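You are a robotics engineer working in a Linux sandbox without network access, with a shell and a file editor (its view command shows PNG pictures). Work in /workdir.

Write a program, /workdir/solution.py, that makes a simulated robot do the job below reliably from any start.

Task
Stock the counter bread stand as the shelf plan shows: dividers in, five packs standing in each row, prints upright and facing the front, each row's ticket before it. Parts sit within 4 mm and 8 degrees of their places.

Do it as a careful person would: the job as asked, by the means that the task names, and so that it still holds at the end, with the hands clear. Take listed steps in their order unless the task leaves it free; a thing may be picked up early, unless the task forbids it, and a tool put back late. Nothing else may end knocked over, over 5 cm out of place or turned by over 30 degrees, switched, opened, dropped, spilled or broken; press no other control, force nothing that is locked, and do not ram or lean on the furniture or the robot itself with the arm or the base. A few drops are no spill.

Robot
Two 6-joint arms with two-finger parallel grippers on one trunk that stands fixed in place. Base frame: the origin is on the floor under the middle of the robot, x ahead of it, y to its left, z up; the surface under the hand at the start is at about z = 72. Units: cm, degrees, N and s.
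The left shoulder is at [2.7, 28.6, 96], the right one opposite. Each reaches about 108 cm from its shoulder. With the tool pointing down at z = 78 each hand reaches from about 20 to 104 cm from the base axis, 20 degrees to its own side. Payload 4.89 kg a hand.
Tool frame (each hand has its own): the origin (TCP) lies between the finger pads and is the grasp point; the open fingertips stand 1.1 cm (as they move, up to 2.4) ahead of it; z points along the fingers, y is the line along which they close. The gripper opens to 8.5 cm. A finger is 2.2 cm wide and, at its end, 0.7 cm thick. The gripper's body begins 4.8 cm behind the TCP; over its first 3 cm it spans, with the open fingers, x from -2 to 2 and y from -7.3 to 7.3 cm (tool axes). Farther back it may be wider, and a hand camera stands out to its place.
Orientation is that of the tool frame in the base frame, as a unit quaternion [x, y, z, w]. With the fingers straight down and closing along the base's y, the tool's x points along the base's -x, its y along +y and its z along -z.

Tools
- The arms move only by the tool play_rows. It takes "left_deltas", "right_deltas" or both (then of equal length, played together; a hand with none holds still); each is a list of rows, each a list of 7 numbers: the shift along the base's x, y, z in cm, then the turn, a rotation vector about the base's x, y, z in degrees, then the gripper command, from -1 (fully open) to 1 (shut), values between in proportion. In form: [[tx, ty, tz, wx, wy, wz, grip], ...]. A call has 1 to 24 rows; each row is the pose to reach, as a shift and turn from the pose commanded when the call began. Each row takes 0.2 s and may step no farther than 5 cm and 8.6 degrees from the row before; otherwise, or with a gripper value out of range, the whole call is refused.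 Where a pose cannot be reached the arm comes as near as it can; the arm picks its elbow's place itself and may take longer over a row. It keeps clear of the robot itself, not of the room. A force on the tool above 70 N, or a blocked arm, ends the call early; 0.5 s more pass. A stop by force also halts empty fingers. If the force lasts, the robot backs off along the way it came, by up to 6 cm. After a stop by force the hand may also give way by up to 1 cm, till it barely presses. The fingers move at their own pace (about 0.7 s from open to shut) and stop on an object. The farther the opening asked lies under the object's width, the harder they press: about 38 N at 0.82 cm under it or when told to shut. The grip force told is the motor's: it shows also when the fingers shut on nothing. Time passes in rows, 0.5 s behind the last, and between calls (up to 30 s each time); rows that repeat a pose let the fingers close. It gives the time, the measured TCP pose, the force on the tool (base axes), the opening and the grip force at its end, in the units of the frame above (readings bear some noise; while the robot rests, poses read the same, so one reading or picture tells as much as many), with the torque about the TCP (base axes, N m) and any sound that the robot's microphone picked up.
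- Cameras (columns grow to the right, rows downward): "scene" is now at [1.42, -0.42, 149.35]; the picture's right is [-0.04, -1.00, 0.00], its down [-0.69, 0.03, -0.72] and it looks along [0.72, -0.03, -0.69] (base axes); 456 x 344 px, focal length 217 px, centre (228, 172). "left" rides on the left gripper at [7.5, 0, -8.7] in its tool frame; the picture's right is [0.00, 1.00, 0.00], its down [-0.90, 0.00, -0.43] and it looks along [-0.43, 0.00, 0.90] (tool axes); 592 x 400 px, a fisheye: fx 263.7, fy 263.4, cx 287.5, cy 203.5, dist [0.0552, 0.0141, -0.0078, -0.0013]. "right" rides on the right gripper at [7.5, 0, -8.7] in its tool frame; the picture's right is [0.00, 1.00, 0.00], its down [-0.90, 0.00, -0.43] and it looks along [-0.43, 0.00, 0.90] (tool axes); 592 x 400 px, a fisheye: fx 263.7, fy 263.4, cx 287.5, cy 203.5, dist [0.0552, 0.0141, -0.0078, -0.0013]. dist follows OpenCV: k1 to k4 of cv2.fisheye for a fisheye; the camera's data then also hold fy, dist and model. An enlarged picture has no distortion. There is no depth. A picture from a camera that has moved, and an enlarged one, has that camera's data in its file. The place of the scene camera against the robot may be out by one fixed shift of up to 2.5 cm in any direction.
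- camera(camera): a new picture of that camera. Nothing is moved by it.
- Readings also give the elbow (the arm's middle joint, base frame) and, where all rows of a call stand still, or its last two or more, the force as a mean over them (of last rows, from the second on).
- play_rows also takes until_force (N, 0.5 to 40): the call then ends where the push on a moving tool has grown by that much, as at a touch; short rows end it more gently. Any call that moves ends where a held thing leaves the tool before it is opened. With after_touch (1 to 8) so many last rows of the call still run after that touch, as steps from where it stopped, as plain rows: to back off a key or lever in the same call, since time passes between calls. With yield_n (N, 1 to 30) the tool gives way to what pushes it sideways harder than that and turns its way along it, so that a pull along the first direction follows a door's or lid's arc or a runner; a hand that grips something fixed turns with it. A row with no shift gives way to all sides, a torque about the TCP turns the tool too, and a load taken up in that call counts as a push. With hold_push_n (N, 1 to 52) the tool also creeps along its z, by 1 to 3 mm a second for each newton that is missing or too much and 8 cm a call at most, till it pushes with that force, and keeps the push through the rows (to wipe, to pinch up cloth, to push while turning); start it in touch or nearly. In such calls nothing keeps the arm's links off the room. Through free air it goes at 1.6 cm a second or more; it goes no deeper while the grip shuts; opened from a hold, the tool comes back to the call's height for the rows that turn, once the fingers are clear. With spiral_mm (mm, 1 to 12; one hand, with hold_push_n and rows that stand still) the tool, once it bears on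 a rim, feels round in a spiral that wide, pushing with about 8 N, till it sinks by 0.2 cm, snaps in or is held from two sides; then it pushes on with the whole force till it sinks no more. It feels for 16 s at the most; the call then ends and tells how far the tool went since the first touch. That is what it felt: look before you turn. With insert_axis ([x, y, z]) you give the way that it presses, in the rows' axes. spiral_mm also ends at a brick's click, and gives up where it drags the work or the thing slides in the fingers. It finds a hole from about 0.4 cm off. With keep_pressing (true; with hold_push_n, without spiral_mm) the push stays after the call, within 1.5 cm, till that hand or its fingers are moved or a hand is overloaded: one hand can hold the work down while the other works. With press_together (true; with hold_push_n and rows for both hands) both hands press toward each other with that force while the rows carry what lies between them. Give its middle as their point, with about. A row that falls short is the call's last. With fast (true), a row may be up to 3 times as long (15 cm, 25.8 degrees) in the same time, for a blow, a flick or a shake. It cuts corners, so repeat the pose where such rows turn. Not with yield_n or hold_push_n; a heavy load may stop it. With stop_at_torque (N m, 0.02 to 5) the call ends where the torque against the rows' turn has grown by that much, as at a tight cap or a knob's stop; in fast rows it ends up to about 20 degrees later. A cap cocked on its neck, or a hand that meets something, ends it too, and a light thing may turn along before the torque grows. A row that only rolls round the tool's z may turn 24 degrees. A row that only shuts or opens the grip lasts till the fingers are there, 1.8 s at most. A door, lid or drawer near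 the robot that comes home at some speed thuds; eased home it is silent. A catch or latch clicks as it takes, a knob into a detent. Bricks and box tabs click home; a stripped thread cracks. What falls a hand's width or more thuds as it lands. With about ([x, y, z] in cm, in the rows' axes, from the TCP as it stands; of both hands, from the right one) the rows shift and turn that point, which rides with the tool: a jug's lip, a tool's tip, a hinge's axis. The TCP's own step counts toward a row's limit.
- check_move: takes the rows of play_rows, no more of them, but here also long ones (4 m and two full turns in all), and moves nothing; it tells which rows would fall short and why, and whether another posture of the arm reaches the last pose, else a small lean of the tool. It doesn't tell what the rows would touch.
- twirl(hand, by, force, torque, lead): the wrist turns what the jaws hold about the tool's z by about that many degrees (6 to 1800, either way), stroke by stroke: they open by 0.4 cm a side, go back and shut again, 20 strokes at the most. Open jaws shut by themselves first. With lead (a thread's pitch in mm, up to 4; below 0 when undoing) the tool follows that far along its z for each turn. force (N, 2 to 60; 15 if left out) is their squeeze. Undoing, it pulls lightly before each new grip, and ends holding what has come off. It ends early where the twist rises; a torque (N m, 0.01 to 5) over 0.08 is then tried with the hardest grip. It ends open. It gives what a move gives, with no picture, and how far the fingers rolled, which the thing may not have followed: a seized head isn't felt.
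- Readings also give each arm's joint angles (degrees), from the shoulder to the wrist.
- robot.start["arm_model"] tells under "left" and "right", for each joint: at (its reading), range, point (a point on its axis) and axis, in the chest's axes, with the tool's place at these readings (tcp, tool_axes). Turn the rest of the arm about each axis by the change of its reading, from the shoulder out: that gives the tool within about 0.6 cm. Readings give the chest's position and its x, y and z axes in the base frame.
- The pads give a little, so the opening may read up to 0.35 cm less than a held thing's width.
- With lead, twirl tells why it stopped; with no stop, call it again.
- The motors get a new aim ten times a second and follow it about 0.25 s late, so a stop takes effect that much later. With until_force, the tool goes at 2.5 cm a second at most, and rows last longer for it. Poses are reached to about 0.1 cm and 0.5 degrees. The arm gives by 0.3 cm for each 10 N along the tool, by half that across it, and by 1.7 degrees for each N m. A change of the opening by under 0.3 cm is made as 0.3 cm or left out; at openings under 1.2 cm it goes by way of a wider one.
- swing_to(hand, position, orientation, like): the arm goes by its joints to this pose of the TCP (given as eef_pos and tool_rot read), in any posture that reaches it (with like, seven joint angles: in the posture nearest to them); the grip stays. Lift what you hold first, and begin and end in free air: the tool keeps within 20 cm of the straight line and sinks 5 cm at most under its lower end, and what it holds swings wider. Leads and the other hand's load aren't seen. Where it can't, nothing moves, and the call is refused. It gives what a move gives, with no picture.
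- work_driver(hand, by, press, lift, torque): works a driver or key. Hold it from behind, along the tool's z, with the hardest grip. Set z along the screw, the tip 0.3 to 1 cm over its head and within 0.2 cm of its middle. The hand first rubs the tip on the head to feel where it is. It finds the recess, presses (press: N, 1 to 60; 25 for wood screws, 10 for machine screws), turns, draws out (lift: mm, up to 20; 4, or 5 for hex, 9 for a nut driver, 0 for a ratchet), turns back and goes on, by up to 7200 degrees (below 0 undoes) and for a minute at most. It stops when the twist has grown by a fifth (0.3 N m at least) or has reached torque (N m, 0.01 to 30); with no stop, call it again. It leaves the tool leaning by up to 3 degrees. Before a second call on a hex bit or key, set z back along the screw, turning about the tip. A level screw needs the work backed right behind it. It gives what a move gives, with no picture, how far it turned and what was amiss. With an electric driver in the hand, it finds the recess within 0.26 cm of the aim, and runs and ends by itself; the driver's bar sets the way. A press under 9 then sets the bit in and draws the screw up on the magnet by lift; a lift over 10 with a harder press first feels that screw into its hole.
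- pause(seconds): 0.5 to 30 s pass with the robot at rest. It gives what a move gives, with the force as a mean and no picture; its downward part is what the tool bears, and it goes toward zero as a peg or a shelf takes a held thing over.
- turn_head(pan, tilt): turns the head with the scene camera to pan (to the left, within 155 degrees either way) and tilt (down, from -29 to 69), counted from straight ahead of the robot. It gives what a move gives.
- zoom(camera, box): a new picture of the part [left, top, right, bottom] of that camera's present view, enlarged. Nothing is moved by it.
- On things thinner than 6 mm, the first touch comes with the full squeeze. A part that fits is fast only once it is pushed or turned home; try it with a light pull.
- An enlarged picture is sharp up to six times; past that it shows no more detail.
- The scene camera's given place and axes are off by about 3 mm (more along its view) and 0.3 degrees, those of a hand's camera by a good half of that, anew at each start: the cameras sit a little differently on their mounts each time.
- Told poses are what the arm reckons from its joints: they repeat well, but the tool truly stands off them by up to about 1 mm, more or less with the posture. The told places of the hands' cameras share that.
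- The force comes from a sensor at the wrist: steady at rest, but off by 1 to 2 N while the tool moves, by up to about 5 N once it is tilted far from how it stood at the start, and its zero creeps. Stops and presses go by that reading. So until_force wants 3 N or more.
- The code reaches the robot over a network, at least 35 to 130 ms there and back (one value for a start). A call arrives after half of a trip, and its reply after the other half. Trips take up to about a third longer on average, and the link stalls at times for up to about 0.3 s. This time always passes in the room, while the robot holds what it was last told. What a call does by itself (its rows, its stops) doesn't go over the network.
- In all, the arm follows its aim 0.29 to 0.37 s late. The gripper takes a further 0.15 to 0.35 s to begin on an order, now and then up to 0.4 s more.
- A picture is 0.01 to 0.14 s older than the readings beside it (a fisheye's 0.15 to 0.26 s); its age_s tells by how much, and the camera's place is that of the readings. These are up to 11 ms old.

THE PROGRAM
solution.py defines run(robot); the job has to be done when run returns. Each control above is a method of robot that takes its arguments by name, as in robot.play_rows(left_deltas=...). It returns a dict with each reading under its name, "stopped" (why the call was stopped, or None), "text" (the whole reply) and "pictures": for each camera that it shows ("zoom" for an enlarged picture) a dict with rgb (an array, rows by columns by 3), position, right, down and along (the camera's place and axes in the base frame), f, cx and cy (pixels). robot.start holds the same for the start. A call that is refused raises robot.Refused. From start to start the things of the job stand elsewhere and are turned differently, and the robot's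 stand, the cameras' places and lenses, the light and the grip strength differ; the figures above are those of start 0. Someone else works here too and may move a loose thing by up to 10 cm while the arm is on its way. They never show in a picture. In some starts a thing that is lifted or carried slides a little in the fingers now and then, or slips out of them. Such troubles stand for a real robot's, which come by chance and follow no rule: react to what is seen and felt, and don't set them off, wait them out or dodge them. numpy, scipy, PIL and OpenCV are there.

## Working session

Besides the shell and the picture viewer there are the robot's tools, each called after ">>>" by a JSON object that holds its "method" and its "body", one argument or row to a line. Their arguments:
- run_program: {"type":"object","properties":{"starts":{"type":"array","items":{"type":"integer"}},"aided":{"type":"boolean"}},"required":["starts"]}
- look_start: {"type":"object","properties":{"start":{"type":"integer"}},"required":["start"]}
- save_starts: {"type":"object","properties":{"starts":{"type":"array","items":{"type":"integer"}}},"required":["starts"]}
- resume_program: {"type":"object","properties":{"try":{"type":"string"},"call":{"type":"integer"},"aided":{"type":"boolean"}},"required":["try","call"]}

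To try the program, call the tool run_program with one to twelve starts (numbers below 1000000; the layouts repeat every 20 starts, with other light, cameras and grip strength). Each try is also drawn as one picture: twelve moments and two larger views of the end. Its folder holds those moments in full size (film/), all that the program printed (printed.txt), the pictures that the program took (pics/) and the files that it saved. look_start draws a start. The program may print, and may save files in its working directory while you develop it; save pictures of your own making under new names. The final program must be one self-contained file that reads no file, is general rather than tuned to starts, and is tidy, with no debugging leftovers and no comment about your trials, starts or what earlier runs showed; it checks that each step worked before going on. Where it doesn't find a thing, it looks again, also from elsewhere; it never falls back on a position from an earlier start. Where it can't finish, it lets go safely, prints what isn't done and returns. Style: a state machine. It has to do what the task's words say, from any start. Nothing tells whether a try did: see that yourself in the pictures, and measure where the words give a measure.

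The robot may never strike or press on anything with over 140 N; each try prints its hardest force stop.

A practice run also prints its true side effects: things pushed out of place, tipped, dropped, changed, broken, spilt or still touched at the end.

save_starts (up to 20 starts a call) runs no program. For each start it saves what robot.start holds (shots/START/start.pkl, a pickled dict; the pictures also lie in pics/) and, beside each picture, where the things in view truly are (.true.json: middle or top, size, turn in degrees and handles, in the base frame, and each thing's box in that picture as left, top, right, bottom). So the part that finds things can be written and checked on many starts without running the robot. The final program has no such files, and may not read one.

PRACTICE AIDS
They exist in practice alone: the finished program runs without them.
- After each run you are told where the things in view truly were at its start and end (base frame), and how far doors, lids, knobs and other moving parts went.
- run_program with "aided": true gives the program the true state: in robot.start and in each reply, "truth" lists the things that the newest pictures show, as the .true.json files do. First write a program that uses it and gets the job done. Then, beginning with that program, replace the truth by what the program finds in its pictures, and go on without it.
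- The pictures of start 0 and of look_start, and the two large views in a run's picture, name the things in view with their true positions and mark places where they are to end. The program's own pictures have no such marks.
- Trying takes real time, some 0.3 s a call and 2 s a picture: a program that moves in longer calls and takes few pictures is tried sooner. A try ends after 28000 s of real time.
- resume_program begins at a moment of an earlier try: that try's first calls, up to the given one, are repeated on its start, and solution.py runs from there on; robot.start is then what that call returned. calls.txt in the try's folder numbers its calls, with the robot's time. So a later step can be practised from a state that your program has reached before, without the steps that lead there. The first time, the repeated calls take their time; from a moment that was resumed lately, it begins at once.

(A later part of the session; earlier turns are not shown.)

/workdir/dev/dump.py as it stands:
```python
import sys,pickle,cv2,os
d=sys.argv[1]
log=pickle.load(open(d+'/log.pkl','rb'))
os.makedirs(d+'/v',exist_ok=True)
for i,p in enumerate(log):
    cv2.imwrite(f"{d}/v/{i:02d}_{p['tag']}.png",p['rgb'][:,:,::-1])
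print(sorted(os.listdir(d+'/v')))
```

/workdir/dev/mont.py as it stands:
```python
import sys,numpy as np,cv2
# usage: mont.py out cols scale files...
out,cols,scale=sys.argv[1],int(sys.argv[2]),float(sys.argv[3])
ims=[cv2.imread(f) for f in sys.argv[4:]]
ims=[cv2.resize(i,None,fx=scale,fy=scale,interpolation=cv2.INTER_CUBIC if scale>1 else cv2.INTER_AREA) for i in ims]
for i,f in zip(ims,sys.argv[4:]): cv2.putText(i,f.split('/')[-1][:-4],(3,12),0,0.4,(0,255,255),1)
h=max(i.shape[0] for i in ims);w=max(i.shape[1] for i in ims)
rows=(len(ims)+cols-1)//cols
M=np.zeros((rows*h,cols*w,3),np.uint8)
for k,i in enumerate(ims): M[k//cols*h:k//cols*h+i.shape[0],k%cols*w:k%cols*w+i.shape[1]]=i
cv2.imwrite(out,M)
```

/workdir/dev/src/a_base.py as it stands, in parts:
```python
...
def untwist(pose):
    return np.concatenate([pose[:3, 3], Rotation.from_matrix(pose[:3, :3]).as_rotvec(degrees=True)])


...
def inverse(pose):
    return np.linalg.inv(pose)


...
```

```bash
cd /workdir/dev && cat lib0.py e5.py e6.py summ.py; ls /workdir/runs /workdir/shots/0 /workdir/shots/0/pics
```

```text
import numpy as np, pickle, time
from scipy.spatial.transform import Rotation as Rot
def Rz(a): return Rot.from_euler('z',a,degrees=True).as_matrix()
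def Ry(a): return Rot.from_euler('y',a,degrees=True).as_matrix()
def Rx(a): return Rot.from_euler('x',a,degrees=True).as_matrix()
DOWN=np.diag([-1.,1,-1])
class H:
    def __init__(s,robot,side,log):
        s.r=robot;s.side=side;s.log=log;s.last=robot.start;s.sync();s.g=1-2*min(8.5,s.last[side+'_opening'])/8.5
        if s.last[side+'_grasp_force']>5: s.g=min(1,s.g+0.1)
    def sync(s):
        s.p=np.array(s.last[s.side+'_eef_pos']);s.R=Rot.from_quat(s.last[s.side+'_tool_rot']).as_matrix()
    def get(s,k): return s.last[s.side+'_'+k]
    def move(s,p=None,R=None,w=None,step=4,ang=8,hold=0,tag='',**kw):
        p=s.p if p is None else np.array(p,float);R=s.R if R is None else R
        if w is not None: s.g=float(np.clip(1-2*w/8.5,-1,1))
        d=p-s.p;rv=Rot.from_matrix(R@s.R.T).as_rotvec(degrees=True)
        n=int(max(1,np.ceil(np.linalg.norm(d)/step),np.ceil(np.linalg.norm(rv)/ang)))
        fr=[(i+1)/n for i in range(n)]+[1]*hold;done=0
        while fr:
            c,fr=fr[:24],fr[24:]
            rows=[[*map(float,d*(f-done)),*map(float,rv*(f-done)),s.g] for f in c];done=c[-1]
            t=time.time()
            s.last=s.r.play_rows(**{s.side+'_deltas':rows},**kw)
            if s.last['stopped']: break
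        s.p,s.R=p,R
        e=np.array(s.get('eef_pos'))-p
        if s.last['stopped'] or np.linalg.norm(e)>1: s.sync()
        if tag or s.last['stopped'] or np.linalg.norm(e)>0.3: print(tag,s.side[0],s.get('eef_pos'),'err',e.round(2),'F',s.get('wrist_force'),'o',s.get('opening'),'gf',s.get('grasp_force'),(s.last['stopped'] or '')[:18]+(s.last['stopped'] or '')[30:60])
        return s.last
    def cam_to(s,cpos,target,right):
        a=np.array(target,float)-cpos;a/=np.linalg.norm(a)
        r=np.array(right,float);r-=a*(r@a);r/=np.linalg.norm(r);d=np.cross(a,r)
        C=np.array([[0,1,0],[-.9027,0,-.4303],[-.4303,0,.9027]]).T
        R=np.array([r,d,a]).T@C.T
        R=Rot.from_matrix(R).as_matrix()
        s.move(np.array(cpos)-R@[7.5,0,-8.7],R)
    def pic(s,tag,box=None,cam=None):
        cam=cam or s.side
        r=s.r.camera(camera=cam) if box is None else s.r.zoom(camera=cam,box=[int(b) for b in box])
        p=dict(list(r['pictures'].values())[0]);p['tag']=tag;p['truth']=r.get('truth');p['tcp']=s.get('eef_pos');p['q']=s.get('tool_rot')
        s.log.append(p);return p
def packR(th,lean): return Rz(th)@Ry(lean)   # columns: n, a, up
def toolR(P,sgn,tilt=0):
    z=-P[:,2];x=sgn*P[:,1]
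    T=np.array([x,np.cross(z,x),z]).T
    return T@Ry(tilt)
def tr(r,name,k=None):
    t=[t for t in r.get('truth') or [] if name in t['name']]
    return t if k is None else t[k]
def show(r,name):
    print('   TRUTH',[(t['centre'],t['yaw'],t['tilt']) for t in tr(r,name)])
_o=None
def P_(*a):
    global _o
    _o=_o or open('res.txt','w');print(*a,file=_o,flush=True)
def rel(r,name,S=None):
    s=tr(r,'stand',0);Rs=Rz(s['yaw']+90);c=np.array(s['centre'][:2]+[72])
    return [(*(Rs.T@(np.array(t['centre'])-c)).round(1).tolist(),t['yaw']-s['yaw'],90-t['tilt']) for t in tr(r,name) if np.all(np.abs(Rs.T@(np.array(t['centre'])-c))[:2]<[14,19])]
WIDE=[118,33,458,373];NEAR=[178,110,398,330]
def run(robot):
    log=[];L=H(robot,'left',log);R=H(robot,'right',log);Z=np.array([0,0,1.])
    L.move([45,45,105])
    def stand(h):
        s=tr(h.last,'stand',0);return np.array(s['centre'][:2]+[72.]),s['yaw']+90
    try:
        c,th=stand(R);S=Rz(th)
        for dep in (0.4,1.5,2.5,3.5):
            R.move(c+S@[0,-15,6.6+2.4-dep],S@DOWN,w=0.0) if dep>1 else (R.move(c+S@[0,-15,20],S@DOWN,w=0),R.move(c+S@[0,-15,6.6+2.4-dep]))
            R.move(c+S@[0,-18.6,6.6+2.4-dep],step=0.15,until_force=3)
            P_('finger depth',dep,(S.T@(R.p-c)).round(2),R.get('wrist_force'),stand(R),R.last['stopped'] is not None)
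        R.move(c+S@[0,-15,20])
        for k in (0,1):
            t=tr(R.last,'divider',k);d=np.array(t['centre']);P=packR(t['yaw'],0)
            R.move(d+Z*14,toolR(P,-1),w=2.0,hold=1);R.pic('div_hover',WIDE)
            R.move(d+Z*2.2,step=2);R.move(w=0,hold=1);P_('div grip',R.get('opening'),R.get('grasp_force'),R.get('wrist_force'))
            R.move(d+Z*15,step=2)
            c,th=stand(R);S=Rz(th);g=c+S@[1.8,(6.3,-6.3)[k],2.3+2.5+2.2]
            R.move(g+Z*12,toolR(packR(th-90,0),-1));R.move(g+Z*6.5,hold=1);R.pic('div_over',WIDE);R.pic('div_over2',[88,0,488,400])
            R.move(g-Z*0.4,step=0.3,until_force=8);P_('div in',(R.p-g).round(2),R.get('wrist_force'),rel(R.last,'divider'),stand(R))
            R.move(w=2,hold=1);R.move(g+Z*12);P_('div rel',rel(R.last,'divider'),stand(R));R.pic('div_done',WIDE)
        for h,name,Y,sg,tilt,fl in ((R,'soft roll pack',12.6,1,0,-5),(L,'milk roll pack',0,-1,20,-5)):
            if h is L: R.move([45,-45,105])
            for k in range(5):
                t=tr(h.last,name,k);d=np.array(t['centre']);P=packR(t['yaw']+90,0);n=P[:,0];T=toolR(P,sg,tilt);G=P.T@T
                off=np.array([0,0,0.4+1.1*np.sin(np.radians(tilt))*0.6])-G[:,2]*2.25
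                g=d-0.6*n+P@off
                h.move(g+Z*13,T,w=5.5);h.move(g+Z*6,hold=1);h.pic('pk_hover',WIDE)
                h.move(g,step=1.5);f0=h.get('wrist_force');h.move(w=3.25,hold=1);P_('grip',f0,h.get('opening'),h.get('grasp_force'),h.get('wrist_force'),[(t['centre'],t['tilt']) for t in tr(h.last,name)[k:k+2]])
                h.pic('pk_grip',NEAR)
                h.move(g+Z*13,step=2);t=tr(h.last,name,k);P_('  lifted',(P.T@(np.array(t['centre'])-h.p)+off).round(2),90-t['tilt'],t['foot_top_z'],h.get('opening'),h.get('grasp_force'))
                c,th=stand(h);S=Rz(th);lean=fl if k<4 else -1
                P=packR(th,lean);b=c+S@[8.7-0.83-3.68*k,Y,2.3];g=b+P@([0,0,3.3]+off)
                h.move(g+Z*11,P@G);h.move(g+Z*7.5,hold=1);h.pic('pk_over',WIDE)
                h.move(g-Z*0.15,step=0.5,until_force=3);P_('  down',(h.p-g).round(2),h.get('wrist_force'),rel(h.last,name)[-2:])
                h.move(h.p-S[:,0]*0.2,w=4.0,hold=3);P_('  open',h.get('opening'),rel(h.last,name)[-2:])
                p=h.p.copy()
                h.move(p+Z*1.4+S[:,0]*0.6,step=0.4);h.move(p+Z*2.0+S[:,0]*2.2,step=0.4);P_('  nudged',h.get('wrist_force'),rel(h.last,name)[-2:])
                h.move(h.p+Z*8);P_('  left',rel(h.last,name));h.pic('pk_done',WIDE)
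        L.move([45,45,105])
        for name,Y,edge in (('soft roll ticket',12.6,0),('milk roll ticket',0,1)):
            t=tr(R.last,name,0);d=np.array(t['centre']);P=packR(t['yaw']+90,0)
            G=Ry(-35)@DOWN if edge else toolR(np.eye(3),1)
            off=np.array([0,0,1.0])-G[:,2]*0.6 if edge else np.array([0,0,2.7])
            g=d+P@off
            R.move(g+Z*14,P@G,w=6.6 if edge else 2);R.move(g+Z*6,hold=1);R.pic('tk_hover',WIDE)
            R.move(g,step=1.5);R.move(w=5.2 if edge else 0,hold=1);P_('tk',R.get('opening'),R.get('grasp_force'),R.get('wrist_force'),tr(R.last,name,0)['centre'],d);R.pic('tk_grip',NEAR)
            R.move(g+Z*13,step=2);t=tr(R.last,name,0);P_('  lifted',(P.T@(np.array(t['centre'])-R.p)+off).round(2),t['yaw'],t['tilt'])
            c,th=stand(R);S=Rz(th);g=c+S@([-12.25,Y,0.65+2.2]+off)
            R.move(g+Z*13,S@G);R.move(g+Z*2.5,hold=1);R.pic('tk_over',WIDE)
            R.move(g-Z*0.3,step=0.3,until_force=5);P_('  in',(R.p-g).round(2),R.get('wrist_force'),rel(R.last,'ticket'))
            R.move(w=6.6 if edge else 1.6,hold=1);R.move(g+Z*13);P_('  rel',rel(R.last,'ticket'),stand(R));R.pic('tk_done',WIDE)
        R.move([45,-45,105]);R.pic('end',[175,135,280,215],'scene')
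    finally:
        pickle.dump(log,open('log.pkl','wb'))
import pickle
def run(robot):
    link=Link(robot);H={s:Hand(link,s) for s in ('left','right')};L,R=H['left'],H['right'];log=[]
    T=robot.start['truth']
    def tp(name,k=0):
        t=[t for t in T if name in t['name']][k];return shift(*t['centre'])@turn(z=t['yaw']+90)
    def pic(tag,cam,box=None):
        r=link.call('zoom',camera=cam,box=[int(b) for b in box]) if box is not None else link.call('camera',camera=cam)
        p=dict(list(r['pictures'].values())[0]);p.update(tag=tag,cam=cam,truth=r.get('truth'),hands={s:(h.pose,h.opening) for s,h in H.items()});log.append(p);return p
    WIDE=[118,33,458,373];BIG=[88,0,488,400]
    try:
        L.park();R.park()
        p=pic('scene','scene')
        pic('s0','scene',[60,50,396,260])
        for i,b in enumerate(([80,110,200,230],[165,70,295,168],[165,130,295,228],[250,110,380,230])): pic('s%d'%(i+1),'scene',b)
        S=tp('stand')
        for h in (L,R):
            for yaw in ((90,0,-90) if h is L else (-90,0,90)):
                h.travel(h.viewpoint(S[:3,3],32,yaw));pic('cal',h.side,BIG)
            G=frame([0,1,0],[0,0,-1],[-0.6,0,2.65])
            for name,k in ((('milk roll pack',0),('bean roll pack',0),('milk roll pack',3)) if h is L else (('soft roll pack',1),)):
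                h.travel(shift(z=7)@tp(name,k)@G,5.5);pic(name[:4]+str(k),h.side,WIDE)
            if h is L: L.park()
        R.travel(shift(z=12)@tp('divider')@FINGERS_DOWN,2.0);pic('div','right',BIG)
        c=(tp('ticket',0)+tp('ticket',1))[:3,3]/2
        R.travel(R.viewpoint(c,25,0),8.5);pic('tick','right',WIDE)
    finally: pickle.dump(log,open('log.pkl','wb'))
import json,pickle
for s in range(20):
    d=pickle.load(open(f'shots/{s}/start.pkl','rb'))
    T={}
    allt=[]
    for c in ('scene','left','right'):
        for t in json.load(open(f'shots/{s}/pics/000_{c}.true.json'))['things']:
            k=(t['name'],tuple(t['centre']))
            if k not in T: T[k]=t
    print('==',s,d['left_eef_pos'],d['right_eef_pos'],d['head pan, tilt'],d['chest position'])
    seen={}
    for (n,c),t in T.items():
        seen[n]=seen.get(n,0)+1
        if 'pack' in n and seen[n] not in(1,5): continue
        print('  ',n,c,t['size'],t['yaw'],t['tilt'],t['foot_top_z'])
/workdir/runs:
002_start1
003_start7
004_start12
005_start12
006_start12
007_start12
008_start7
009_start1
009_start10
009_start11
009_start3
009_start4
009_start8

/workdir/shots/0:
pics
start.pkl

/workdir/shots/0/pics:
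000_left.json
000_left.png
000_left.true.json
000_right.json
000_right.png
000_right.true.json
000_scene.json
000_scene.png
000_scene.true.json
```

```bash
cd /workdir && for s in 1 3 4 8 10 11; do python dev/dump.py runs/009_start$s >/dev/null; done; ls runs/009_start1/v; python dev/mont.py /tmp/m.png 3 1.0 runs/009_start8/v/0[0-5]*.png; cat shots/0/pics/000_scene.true.json | head -c 1500
```

```text
00_scene.png
01_s0.png
02_s1.png
03_s2.png
04_s3.png
05_s4.png
06_cal.png
07_cal.png
08_cal.png
09_milk0.png
10_bean0.png
11_milk3.png
12_cal.png
13_cal.png
14_cal.png
15_soft1.png
16_div.png
17_tick.png
{"time_s": 0.0, "things": [{"name": "counter bread stand", "centre": [76.9, -5.5, 76.0], "size": [38.2, 26.1, 8.1], "yaw": -95.0, "tilt": 0, "foot_top_z": [72.0, 80.1], "box": [187, 149, 272, 200]}, {"name": "row divider", "centre": [80.9, -47.7, 75.3], "size": [0.3, 21.7, 5.0], "yaw": -74.0, "tilt": 0, "foot_top_z": [72.8, 77.8], "box": [300, 156, 327, 184]}, {"name": "row divider", "centre": [81.8, -51.2, 75.3], "size": [0.3, 21.7, 5.0], "yaw": -74.0, "tilt": 0, "foot_top_z": [72.8, 77.8], "box": [307, 151, 334, 182]}, {"name": "fresh soft roll pack", "centre": [68.1, -35.3, 75.7], "size": [11.7, 6.6, 3.6], "yaw": -86.0, "tilt": 75, "foot_top_z": [72.0, 79.4], "box": [283, 178, 308, 191]}, {"name": "fresh soft roll pack", "centre": [73.3, -34.9, 75.7], "size": [11.7, 6.6, 3.6], "yaw": -86.0, "tilt": 76, "foot_top_z": [72.0, 79.4], "box": [280, 170, 304, 183]}, {"name": "fresh soft roll pack", "centre": [78.5, -34.5, 75.7], "size": [11.7, 6.6, 3.6], "yaw": -86.0, "tilt": 75, "foot_top_z": [72.0, 79.4], "box": [277, 162, 300, 175]}, {"name": "fresh soft roll pack", "centre": [83.7, -34.0, 75.7], "size": [11.7, 6.6, 3.6], "yaw": -86.0, "tilt": 75, "foot_top_z": [72.0, 79.4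], "box": [274, 156, 296, 168]}, {"name": "fresh soft roll pack", "centre": [88.8, -33.6, 75.7], "size": [11.7, 6.6, 3.6], "yaw": -86.0, "tilt": 75, "foot_top_z": [72.0, 79.4], "box": [271, 150, 292, 161]}, {"name": "soft roll ticket", "centre": [98.6, -41.4, 75.0], "size": [5.6, 0.4, 4.4], "yaw": -122.0, "ti
```

View /tmp/m.png

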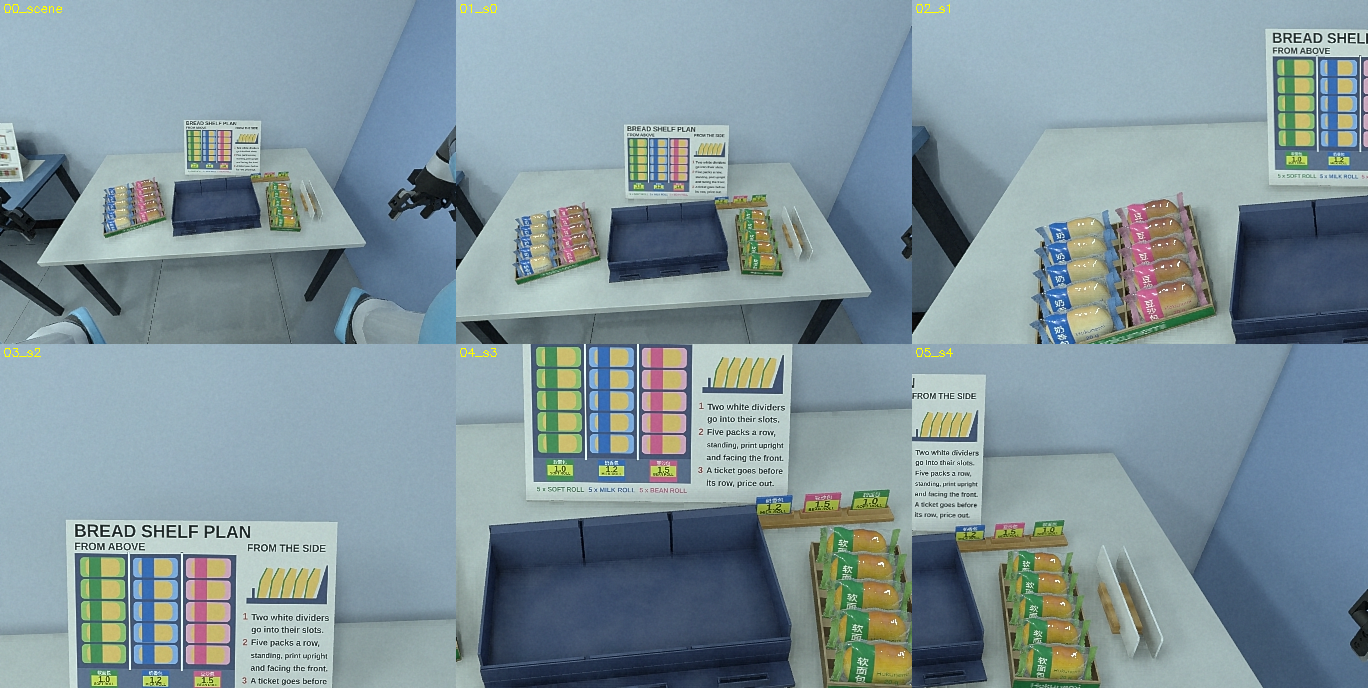

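```bash
cd /workdir && python dev/mont.py /tmp/m.png 3 1.0 runs/009_start8/v/{06,07,09,15,16,17}*.png
```

```text
(no output)
```

View /tmp/m.png

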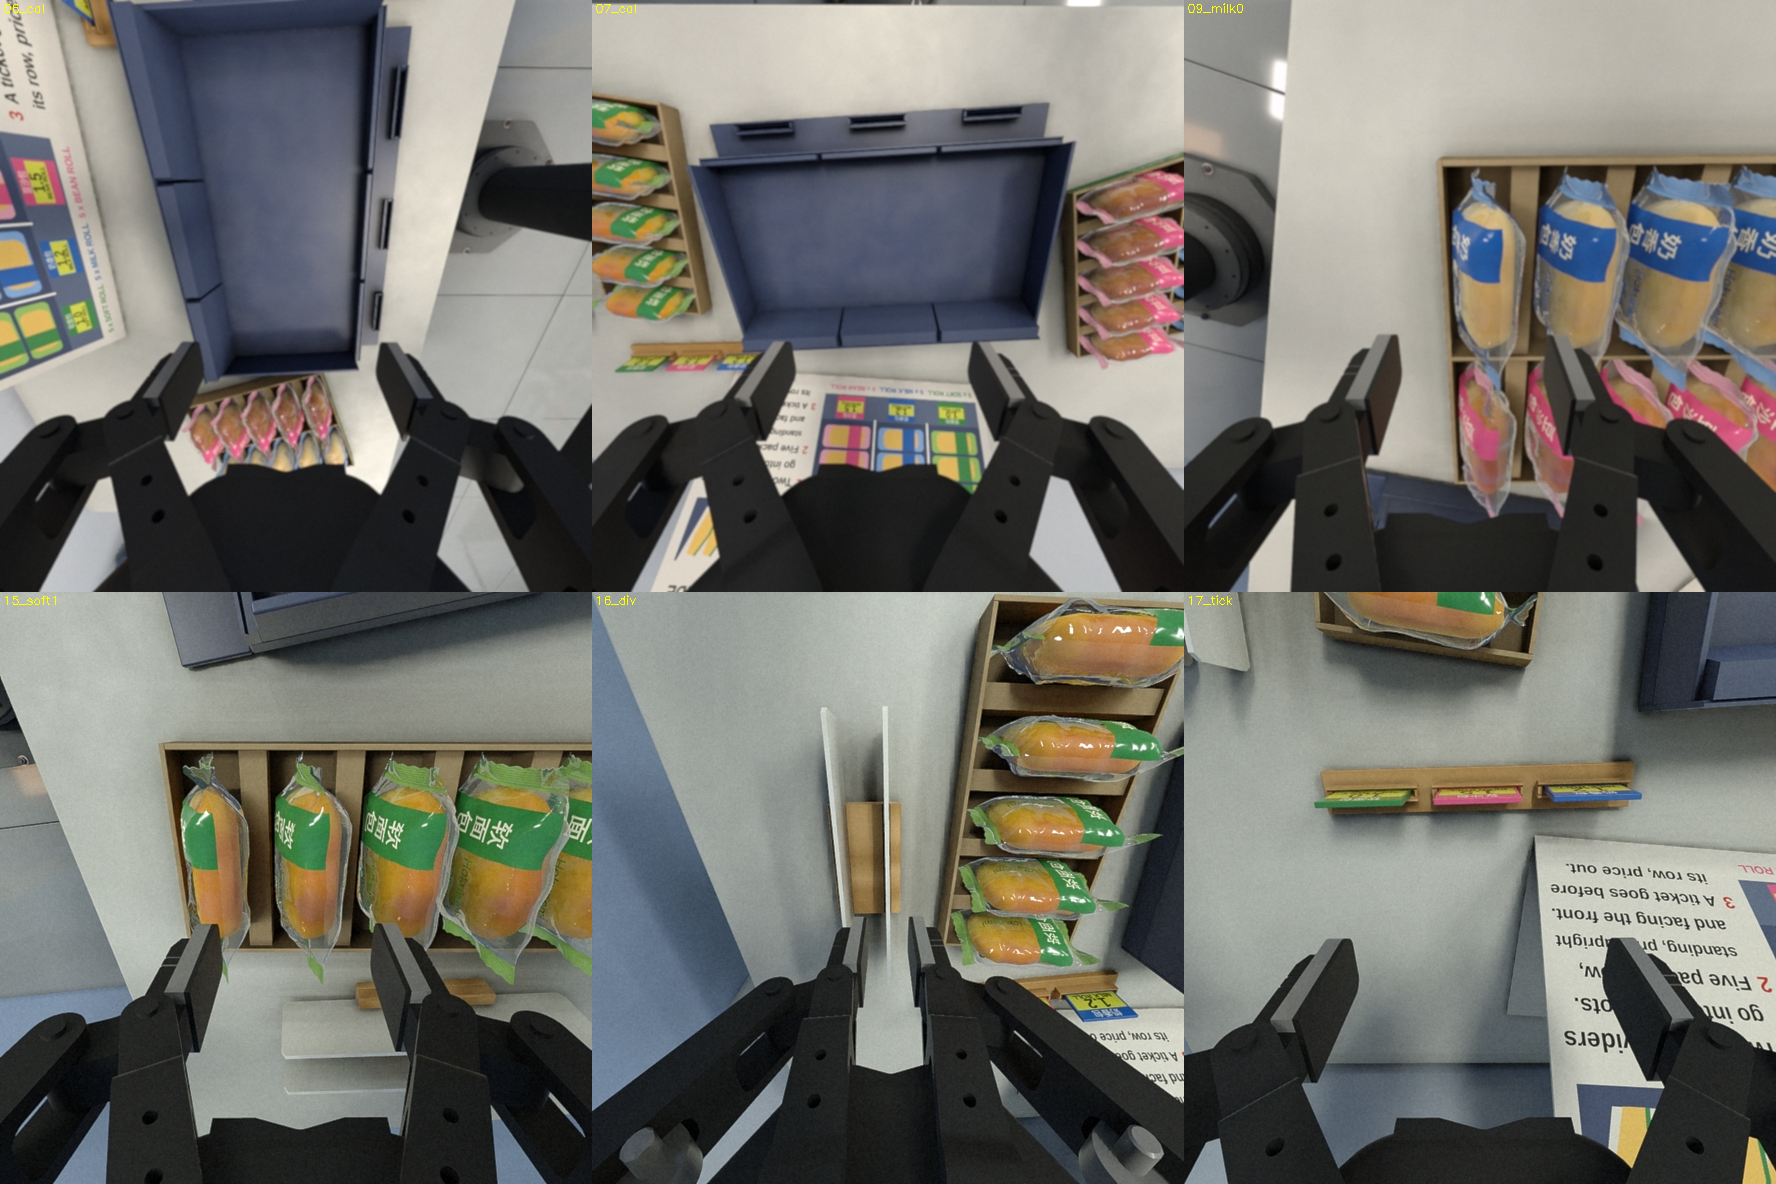

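```bash
cd /workdir && python - <<'E'
import pickle,json,numpy as np
d=pickle.load(open('shots/0/start.pkl','rb'))
print(d['arm_model']['left']['range'],d['arm_model']['right']['range'])
for s in range(20):
    T=json.load(open(f'shots/{s}/pics/000_scene.true.json'))['things']
    d=pickle.load(open(f'shots/{s}/start.pkl','rb'))
    p=d['pictures']['left'];q=d['pictures']['scene']
    from scipy.spatial.transform import Rotation as R
    Rm=R.from_quat(d['left_tool_rot']).as_matrix()
    print(s,T[0]['foot_top_z'],(Rm.T@(np.array(p['position'])-d['left_eef_pos'])).round(2),(Rm.T@p['along']).round(3),round(p['f']),round(p['cx']),round(p['cy']),'|',np.round(q['position'],1),round(q['f']),d['head pan, tilt'],q['rgb'].shape,p['rgb'].shape)
E
python dev/mont.py /tmp/m.png 5 0.75 $(for s in $(seq 0 19); do echo shots/$s/pics/000_scene.png; done)
```

```text
[[-170.0, 170.0], [-95.0, 112.0], [0.0, 0.0], [2.0, 164.0], [-66.0, 273.0], [-170.0, 170.0], [-175.0, 175.0]] [[-170.0, 170.0], [-95.0, 112.0], [0.0, 0.0], [2.0, 164.0], [-66.0, 273.0], [-170.0, 170.0], [-175.0, 175.0]]
0 [72.0, 80.1] [ 7.48  0.09 -8.77] [-0.43  -0.001  0.903] 264 288 204 | [  1.4  -0.4 149.4] 217 [-2.4, 43.8] (344, 456, 3) (400, 592, 3)
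1 [72.0, 80.1] [ 7.47  0.09 -8.77] [-0.431 -0.001  0.902] 264 288 204 | [  2.1  -0.3 150.7] 232 [-1.8, 36.5] (344, 456, 3) (400, 592, 3)
2 [72.0, 80.1] [ 7.43  0.09 -8.78] [-0.431 -0.002  0.902] 264 288 204 | [  1.2  -0.  149. ] 185 [0.0, 45.6] (344, 456, 3) (400, 592, 3)
3 [72.0, 80.1] [ 7.48  0.08 -8.77] [-0.43   0.     0.903] 264 288 204 | [  1.4  -0.  149.3] 215 [-0.2, 44.3] (344, 456, 3) (400, 592, 3)
4 [72.0, 80.1] [ 7.46  0.11 -8.8 ] [-0.43  -0.001  0.903] 264 288 204 | [  1.5  -1.2 149.6] 202 [-7.0, 42.5] (344, 456, 3) (400, 592, 3)
5 [72.0, 80.1] [ 7.47  0.1  -8.76] [-0.43  -0.001  0.902] 264 288 204 | [  1.2  -1.2 149. ] 204 [-7.3, 45.6] (344, 456, 3) (400, 592, 3)
6 [72.0, 80.1] [ 7.42  0.07 -8.8 ] [-0.43  -0.002  0.903] 264 288 204 | [  1.2  -0.7 149. ] 183 [-4.3, 45.8] (344, 456, 3) (400, 592, 3)
7 [72.0, 80.1] [ 7.45  0.1  -8.77] [-0.43  -0.002  0.903] 264 288 204 | [  1.1  -1.1 148.9] 224 [-6.2, 46.1] (344, 456, 3) (400, 592, 3)
8 [72.0, 80.1] [ 7.48  0.07 -8.75] [-0.431  0.002  0.902] 264 288 204 | [  1.9  -0.6 150.2] 214 [-3.4, 39.2] (344, 456, 3) (400, 592, 3)
9 [72.0, 80.1] [ 7.45  0.11 -8.8 ] [-0.43   0.     0.903] 264 288 204 | [  1.2  -1.2 149.1] 213 [-6.7, 45.4] (344, 456, 3) (400, 592, 3)
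10 [72.0, 80.1] [ 7.47  0.05 -8.77] [-0.431  0.     0.902] 264 288 204 | [  0.9  -1.4 148.8] 232 [-8.6, 47.3] (344, 456, 3) (400, 592, 3)
11 [72.0, 80.1] [ 7.44  0.09 -8.78] [-0.431  0.     0.902] 264 288 204 | [  1.   -0.4 148.7] 175 [-2.6, 47.7] (344, 456, 3) (400, 592, 3)
12 [72.0, 80.1] [ 7.45  0.08 -8.77] [-0.43   0.     0.903] 264 288 204 | [  1.2  -0.3 149. ] 206 [-1.6, 46.0] (344, 456, 3) (400, 592, 3)
13 [72.0, 80.1] [ 7.46  0.1  -8.76] [-0.432  0.     0.902] 264 288 204 | [  1.    0.3 148.8] 187 [1.7, 47.2] (344, 456, 3) (400, 592, 3)
14 [72.0, 80.1] [ 7.46  0.1  -8.75] [-0.429 -0.001  0.903] 264 288 204 | [  1.3  -0.2 149.1] 204 [-1.3, 45.2] (344, 456, 3) (400, 592, 3)
15 [72.0, 80.1] [ 7.47  0.08 -8.74] [-0.431 -0.     0.902] 264 288 204 | [  1.2   0.5 148.9] 219 [3.2, 46.2] (344, 456, 3) (400, 592, 3)
16 [72.0, 80.1] [ 7.46  0.07 -8.77] [-0.431 -0.     0.902] 264 288 204 | [1.300e+00 1.000e-01 1.491e+02] 229 [0.4, 45.2] (344, 456, 3) (400, 592, 3)
17 [72.0, 80.1] [ 7.48  0.07 -8.76] [-0.431  0.     0.902] 264 288 204 | [  1.4  -0.  149.3] 186 [-0.2, 44.2] (344, 456, 3) (400, 592, 3)
18 [72.0, 80.1] [ 7.46  0.08 -8.79] [-0.432 -0.     0.902] 264 288 204 | [  1.3  -1.2 149.3] 228 [-7.0, 44.2] (344, 456, 3) (400, 592, 3)
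19 [72.0, 80.1] [ 7.58  0.09 -8.73] [-0.432 -0.002  0.902] 264 288 204 | [  1.1  -1.7 149. ] 177 [-9.7, 45.8] (344, 456, 3) (400, 592, 3)
```

View /tmp/m.png

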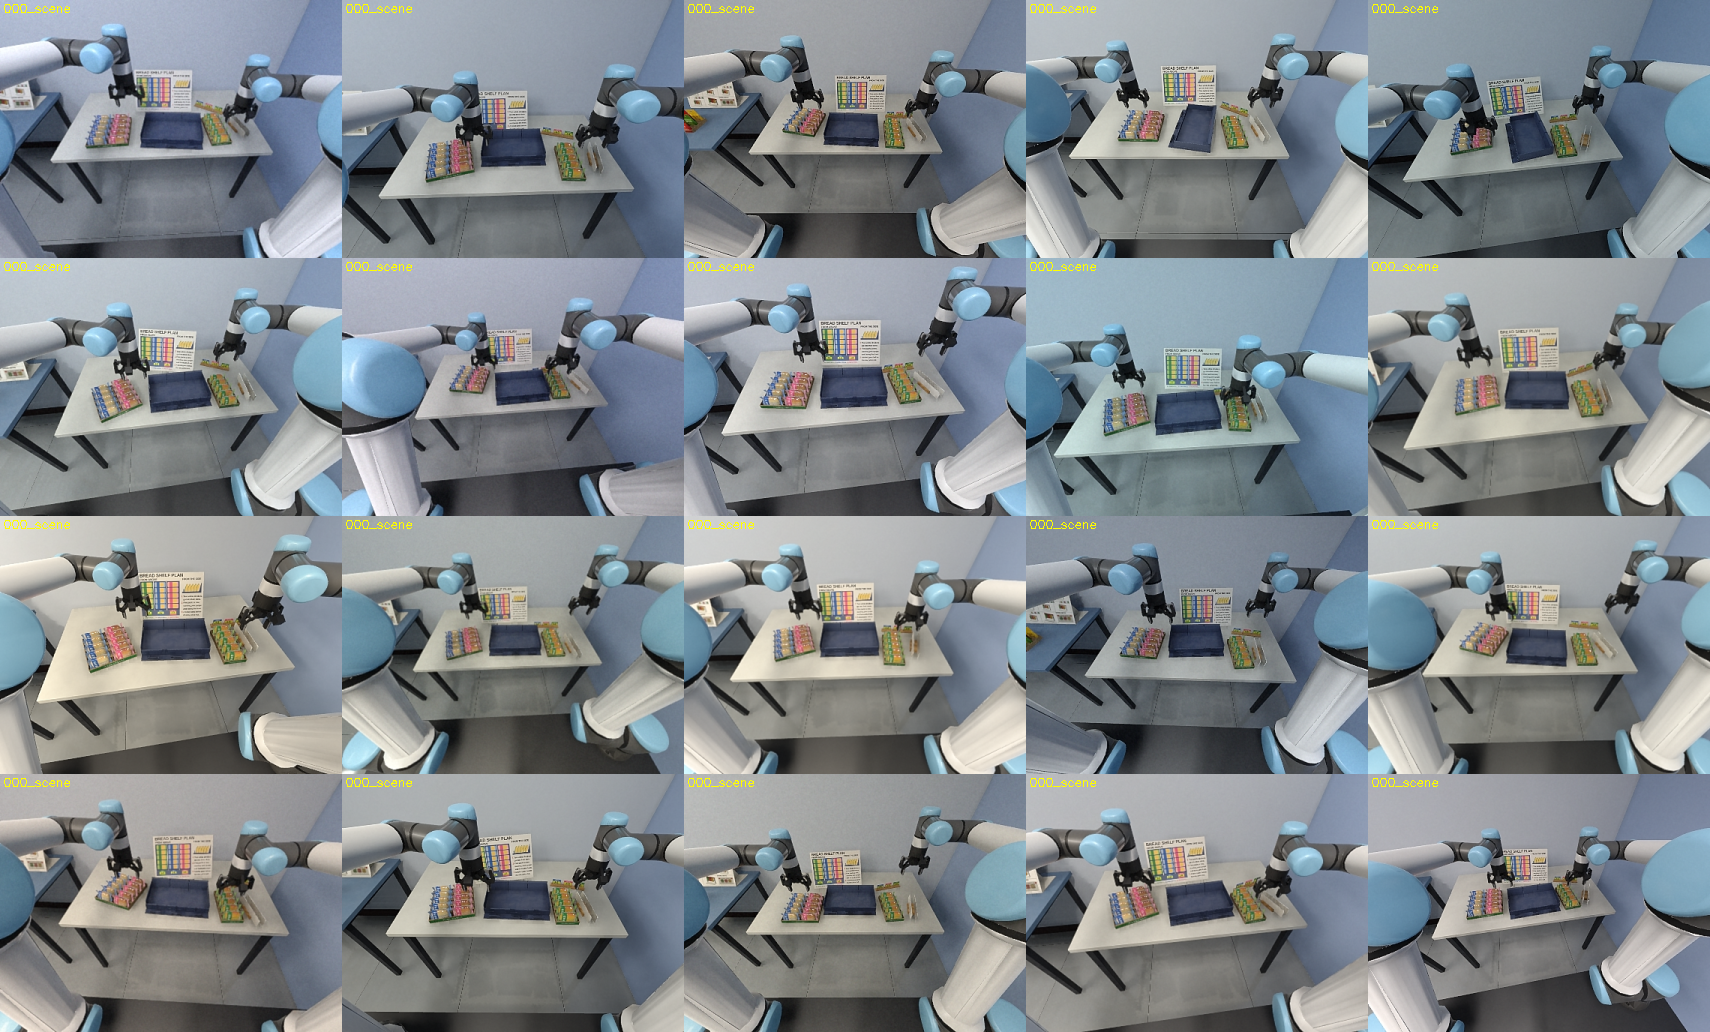

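```bash
cd /workdir && python - <<'E'
import pickle,numpy as np
exec(open('dev/src/a_base.py').read())
np.set_printoptions(suppress=True,linewidth=200)
for s in (8,1):
  L=pickle.load(open(f'runs/009_start{s}/log.pkl','rb'))
  for p in L:
    C=np.eye(4);C[:3]=np.column_stack([p['right'],p['down'],p['along'],p['position']])
    if p['cam']!='scene':
        C=inverse(p['hands'][p['cam']][0])@C
    print(p['tag'],p['cam'],untwist(C).round(2),round(p['f'],2),round(p['cx'],2),round(p['cy'],2),p['rgb'].shape, p['hands'].get(p['cam'],(0,0))[1])
print({k:v for k,v in p.items() if k not in('rgb','truth','hands')})
E
```

```text
scene scene [  1.88  -0.64 150.16 -94.49 100.36 -47.6 ] 213.6 228.0 172.0 (344, 456, 3) 0
s0 scene [  1.87  -0.63 150.16 -94.48 100.35 -47.61] 289.9 228.0 195.1 (344, 456, 3) 0
s1 scene [  1.86  -0.62 150.16 -94.49 100.35 -47.62] 612.3 480.3 177.7 (344, 456, 3) 0
s2 scene [  1.87  -0.62 150.16 -94.49 100.35 -47.61] 749.2 221.0 357.9 (344, 456, 3) 0
s3 scene [  1.88  -0.63 150.16 -94.49 100.35 -47.61] 749.2 221.0 147.4 (344, 456, 3) 0
s4 scene [  1.87  -0.63 150.16 -94.49 100.35 -47.61] 612.3 -21.4 177.7 (344, 456, 3) 0
cal left [  7.44   0.07  -8.75 -19.95 -19.95  88.37] 260.0 294.7 303.6 (592, 592, 3) 8.51
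cal left [  7.46   0.06  -8.79 -20.04 -19.9   88.32] 260.0 294.7 303.6 (592, 592, 3) 8.51
cal left [  7.47   0.12  -8.76 -19.94 -20.07  88.41] 260.0 294.7 303.6 (592, 592, 3) 8.51
milk0 left [  7.44   0.1   -8.72 -19.86 -19.99  88.27] 351.2 294.7 297.0 (592, 592, 3) 5.53
bean0 left [  7.51   0.08  -8.76 -19.94 -19.9   88.39] 351.2 294.7 297.0 (592, 592, 3) 5.53
milk3 left [  7.43   0.07  -8.75 -19.97 -19.88  88.32] 351.2 294.7 297.0 (592, 592, 3) 5.53
cal right [  7.34   0.04  -8.7  -19.97 -19.97  88.49] 260.0 294.7 303.6 (592, 592, 3) 8.51
cal right [  7.33   0.03  -8.66 -20.1  -19.91  88.39] 260.0 294.7 303.6 (592, 592, 3) 8.51
cal right [  7.36   0.02  -8.68 -20.04 -20.03  88.43] 260.0 294.7 303.6 (592, 592, 3) 8.51
soft1 right [  7.32  -0.01  -8.65 -19.98 -19.99  88.38] 351.2 294.7 297.0 (592, 592, 3) 5.53
div right [  7.32   0.01  -8.65 -20.02 -19.96  88.4 ] 260.0 294.7 303.6 (592, 592, 3) 2.03
tick right [  7.35   0.    -8.69 -20.13 -20.01  88.44] 351.2 294.7 297.0 (592, 592, 3) 8.51
scene scene [  2.12  -0.33 150.66 -93.94  96.91 -48.8 ] 231.6 228.0 172.0 (344, 456, 3) 0
s0 scene [  2.13  -0.33 150.66 -93.94  96.91 -48.8 ] 314.4 228.0 195.1 (344, 456, 3) 0
s1 scene [  2.12  -0.33 150.66 -93.94  96.91 -48.8 ] 664.0 480.3 177.7 (344, 456, 3) 0
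s2 scene [  2.13  -0.33 150.66 -93.94  96.91 -48.8 ] 812.5 221.0 357.9 (344, 456, 3) 0
s3 scene [  2.13  -0.33 150.66 -93.94  96.91 -48.79] 812.5 221.0 147.4 (344, 456, 3) 0
s4 scene [  2.13  -0.33 150.66 -93.94  96.9  -48.79] 664.0 -21.4 177.7 (344, 456, 3) 0
cal left [  7.48   0.09  -8.78 -19.91 -19.94  88.37] 260.0 294.7 303.6 (592, 592, 3) 8.51
cal left [  7.45   0.11  -8.79 -19.97 -20.07  88.38] 260.0 294.7 303.6 (592, 592, 3) 8.51
cal left [  7.48   0.08  -8.76 -20.11 -20.06  88.29] 260.0 294.7 303.6 (592, 592, 3) 8.51
milk0 left [  7.47   0.1   -8.76 -20.01 -20.14  88.31] 351.2 294.7 297.0 (592, 592, 3) 5.51
bean0 left [  7.47   0.04  -8.74 -20.02 -20.12  88.29] 351.2 294.7 297.0 (592, 592, 3) 5.51
milk3 left [  7.46   0.06  -8.77 -20.15 -20.    88.36] 351.2 294.7 297.0 (592, 592, 3) 5.51
cal right [  7.26  -0.02  -8.63 -20.07 -19.97  88.45] 260.0 294.7 303.6 (592, 592, 3) 8.51
cal right [  7.31   0.01  -8.63 -19.92 -20.13  88.42] 260.0 294.7 303.6 (592, 592, 3) 8.51
cal right [  7.34   0.01  -8.67 -19.9  -19.98  88.32] 260.0 294.7 303.6 (592, 592, 3) 8.51
soft1 right [  7.35  -0.02  -8.68 -20.1  -19.96  88.35] 351.2 294.7 297.0 (592, 592, 3) 5.51
div right [  7.36   0.03  -8.68 -19.9  -20.08  88.38] 260.0 294.7 303.6 (592, 592, 3) 2.01
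tick right [  7.36   0.03  -8.65 -19.98 -20.13  88.34] 351.2 294.7 297.0 (592, 592, 3) 8.51
{'position': array([ 90.28, -35.25,  98.39]), 'right': array([0.0031, 0.9999, 0.0106]), 'down': array([ 0.8124, -0.0087,  0.5831]), 'along': array([ 0.5831,  0.0068, -0.8124]), 'f': 351.2, 'cx': 294.7, 'cy': 297.0, 'age_s': 0.213, 'tag': 'tick', 'cam': 'right'}
```

```bash
cd /workdir && python - <<'E'
import cv2,numpy as np
o=[]
for s,f in ((8,'17_tick'),(10,'17_tick'),(4,'17_tick')):
    im=cv2.imread(f'runs/009_start{s}/v/{f}.png')[320:560,20:580]
    im=(255*(im/255.)**0.6).astype(np.uint8)
    o.append(cv2.resize(im,None,fx=2,fy=2,interpolation=cv2.INTER_CUBIC))
cv2.imwrite('/tmp/m.png',np.vstack(o))
E
```

```text
(no output)
```

View /tmp/m.png

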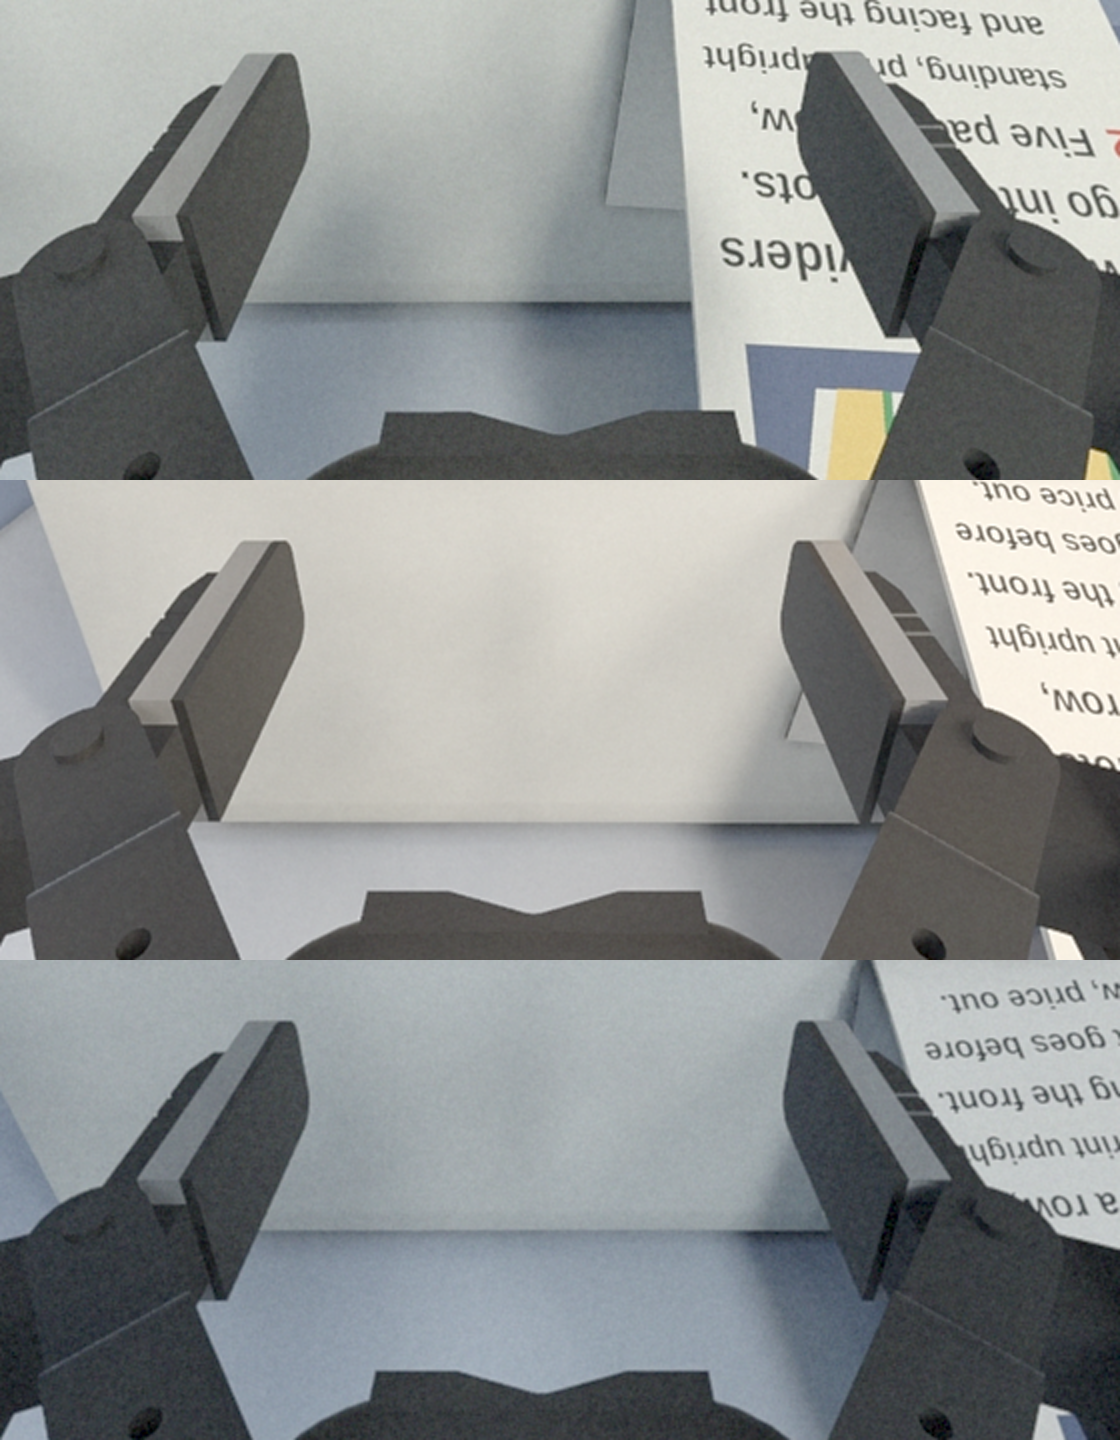

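```bash
cd /workdir && python - <<'E'
import pickle,numpy as np,cv2
np.set_printoptions(suppress=True,linewidth=220)
def white(rgb):
    px=cv2.GaussianBlur(rgb,(0,0),2).reshape(-1,3).astype(float);m=px.min(1)
    lo,hi=np.percentile(m,[80,97])
    return np.median(px[(m>=lo)&(m<=hi)],0)
for s in (1,3,4,8,10,11):
  L=pickle.load(open(f'runs/009_start{s}/log.pkl','rb'))
  print(s,' '.join('%s:%d/%.2f/%.2f'%(p['tag'],w[1],w[0]/w[1],w[2]/w[1]) for i,p in enumerate(L) if i in(1,2,4,5,6,7,9,11,12,13,15,16,17) for w in [white(p['rgb'])]))
L=pickle.load(open(f'runs/008_start7/log.pkl','rb'))
print(' '.join('%s:%d/%.2f/%.2f'%(p['tag'],w[1],w[0]/w[1],w[2]/w[1]) for i,p in enumerate(L[:16]) for w in [white(p['rgb'])]))
E
python dev/dump.py runs/008_start7 >/dev/null; python dev/mont.py /tmp/m.png 3 1.0 runs/008_start7/v/{02,03,09,14,15,50}*.png
```

```text
1 s0:174/0.96/1.05 s1:178/0.98/0.98 s3:164/0.99/0.99 s4:156/0.98/1.01 cal:163/1.00/0.98 cal:149/0.99/0.97 milk0:162/0.99/0.96 milk3:166/0.99/0.96 cal:153/0.98/0.98 cal:149/0.97/0.98 soft1:155/0.97/0.98 div:134/0.96/0.99 tick:150/0.97/0.99
3 s0:186/0.97/1.01 s1:198/0.99/0.95 s3:186/1.00/0.95 s4:171/0.99/0.96 cal:155/0.99/0.97 cal:162/1.00/0.96 milk0:162/1.00/0.95 milk3:169/1.00/0.95 cal:121/1.02/0.94 cal:118/1.02/0.96 soft1:102/1.01/0.94 div:102/1.01/0.94 tick:106/1.02/0.95
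4 s0:156/0.91/1.04 s1:165/0.95/0.99 s3:154/0.95/0.99 s4:141/0.94/1.00 cal:141/0.94/1.02 cal:135/0.95/1.01 milk0:158/0.95/1.00 milk3:132/0.95/1.00 cal:163/0.95/1.01 cal:155/0.95/1.00 soft1:121/0.94/1.03 div:134/0.94/1.02 tick:145/0.94/1.01
8 s0:187/0.87/1.03 s1:189/0.89/0.99 s3:185/0.90/1.01 s4:174/0.89/1.00 cal:192/1.02/0.96 cal:199/1.03/0.95 milk0:193/1.02/0.95 milk3:176/1.02/0.94 cal:174/0.98/0.95 cal:224/0.97/0.95 soft1:181/0.97/0.95 div:169/0.97/0.95 tick:176/0.97/0.95
10 s0:201/1.01/0.96 s1:225/1.04/0.89 s3:202/1.04/0.90 s4:190/1.04/0.90 cal:176/1.05/0.90 cal:179/1.05/0.91 milk0:199/1.05/0.89 milk3:212/1.05/0.90 cal:201/1.03/0.93 cal:194/1.03/0.93 soft1:183/1.04/0.91 div:186/1.02/0.94 tick:185/1.03/0.94
11 s0:173/0.97/0.99 s1:178/1.01/0.93 s3:177/1.01/0.92 s4:166/1.01/0.93 cal:157/1.03/0.94 cal:170/1.04/0.92 milk0:167/1.03/0.93 milk3:182/1.03/0.92 cal:169/1.02/0.91 cal:172/1.02/0.91 soft1:142/1.04/0.91 div:146/1.01/0.92 tick:158/1.01/0.91
div_hover:167/1.01/0.97 div_over:84/0.94/1.23 div_over2:184/1.03/0.97 div_done:128/1.05/0.98 div_hover:161/1.01/0.98 div_over:87/0.95/1.22 div_over2:149/1.02/0.97 div_done:107/1.01/1.02 pk_hover:187/1.03/0.96 pk_grip:159/1.01/0.95 pk_over:177/1.02/0.95 pk_done:190/1.03/0.95 pk_hover:197/1.02/0.95 pk_grip:134/1.10/0.82 pk_over:183/1.03/0.96 pk_done:189/1.03/0.95
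```

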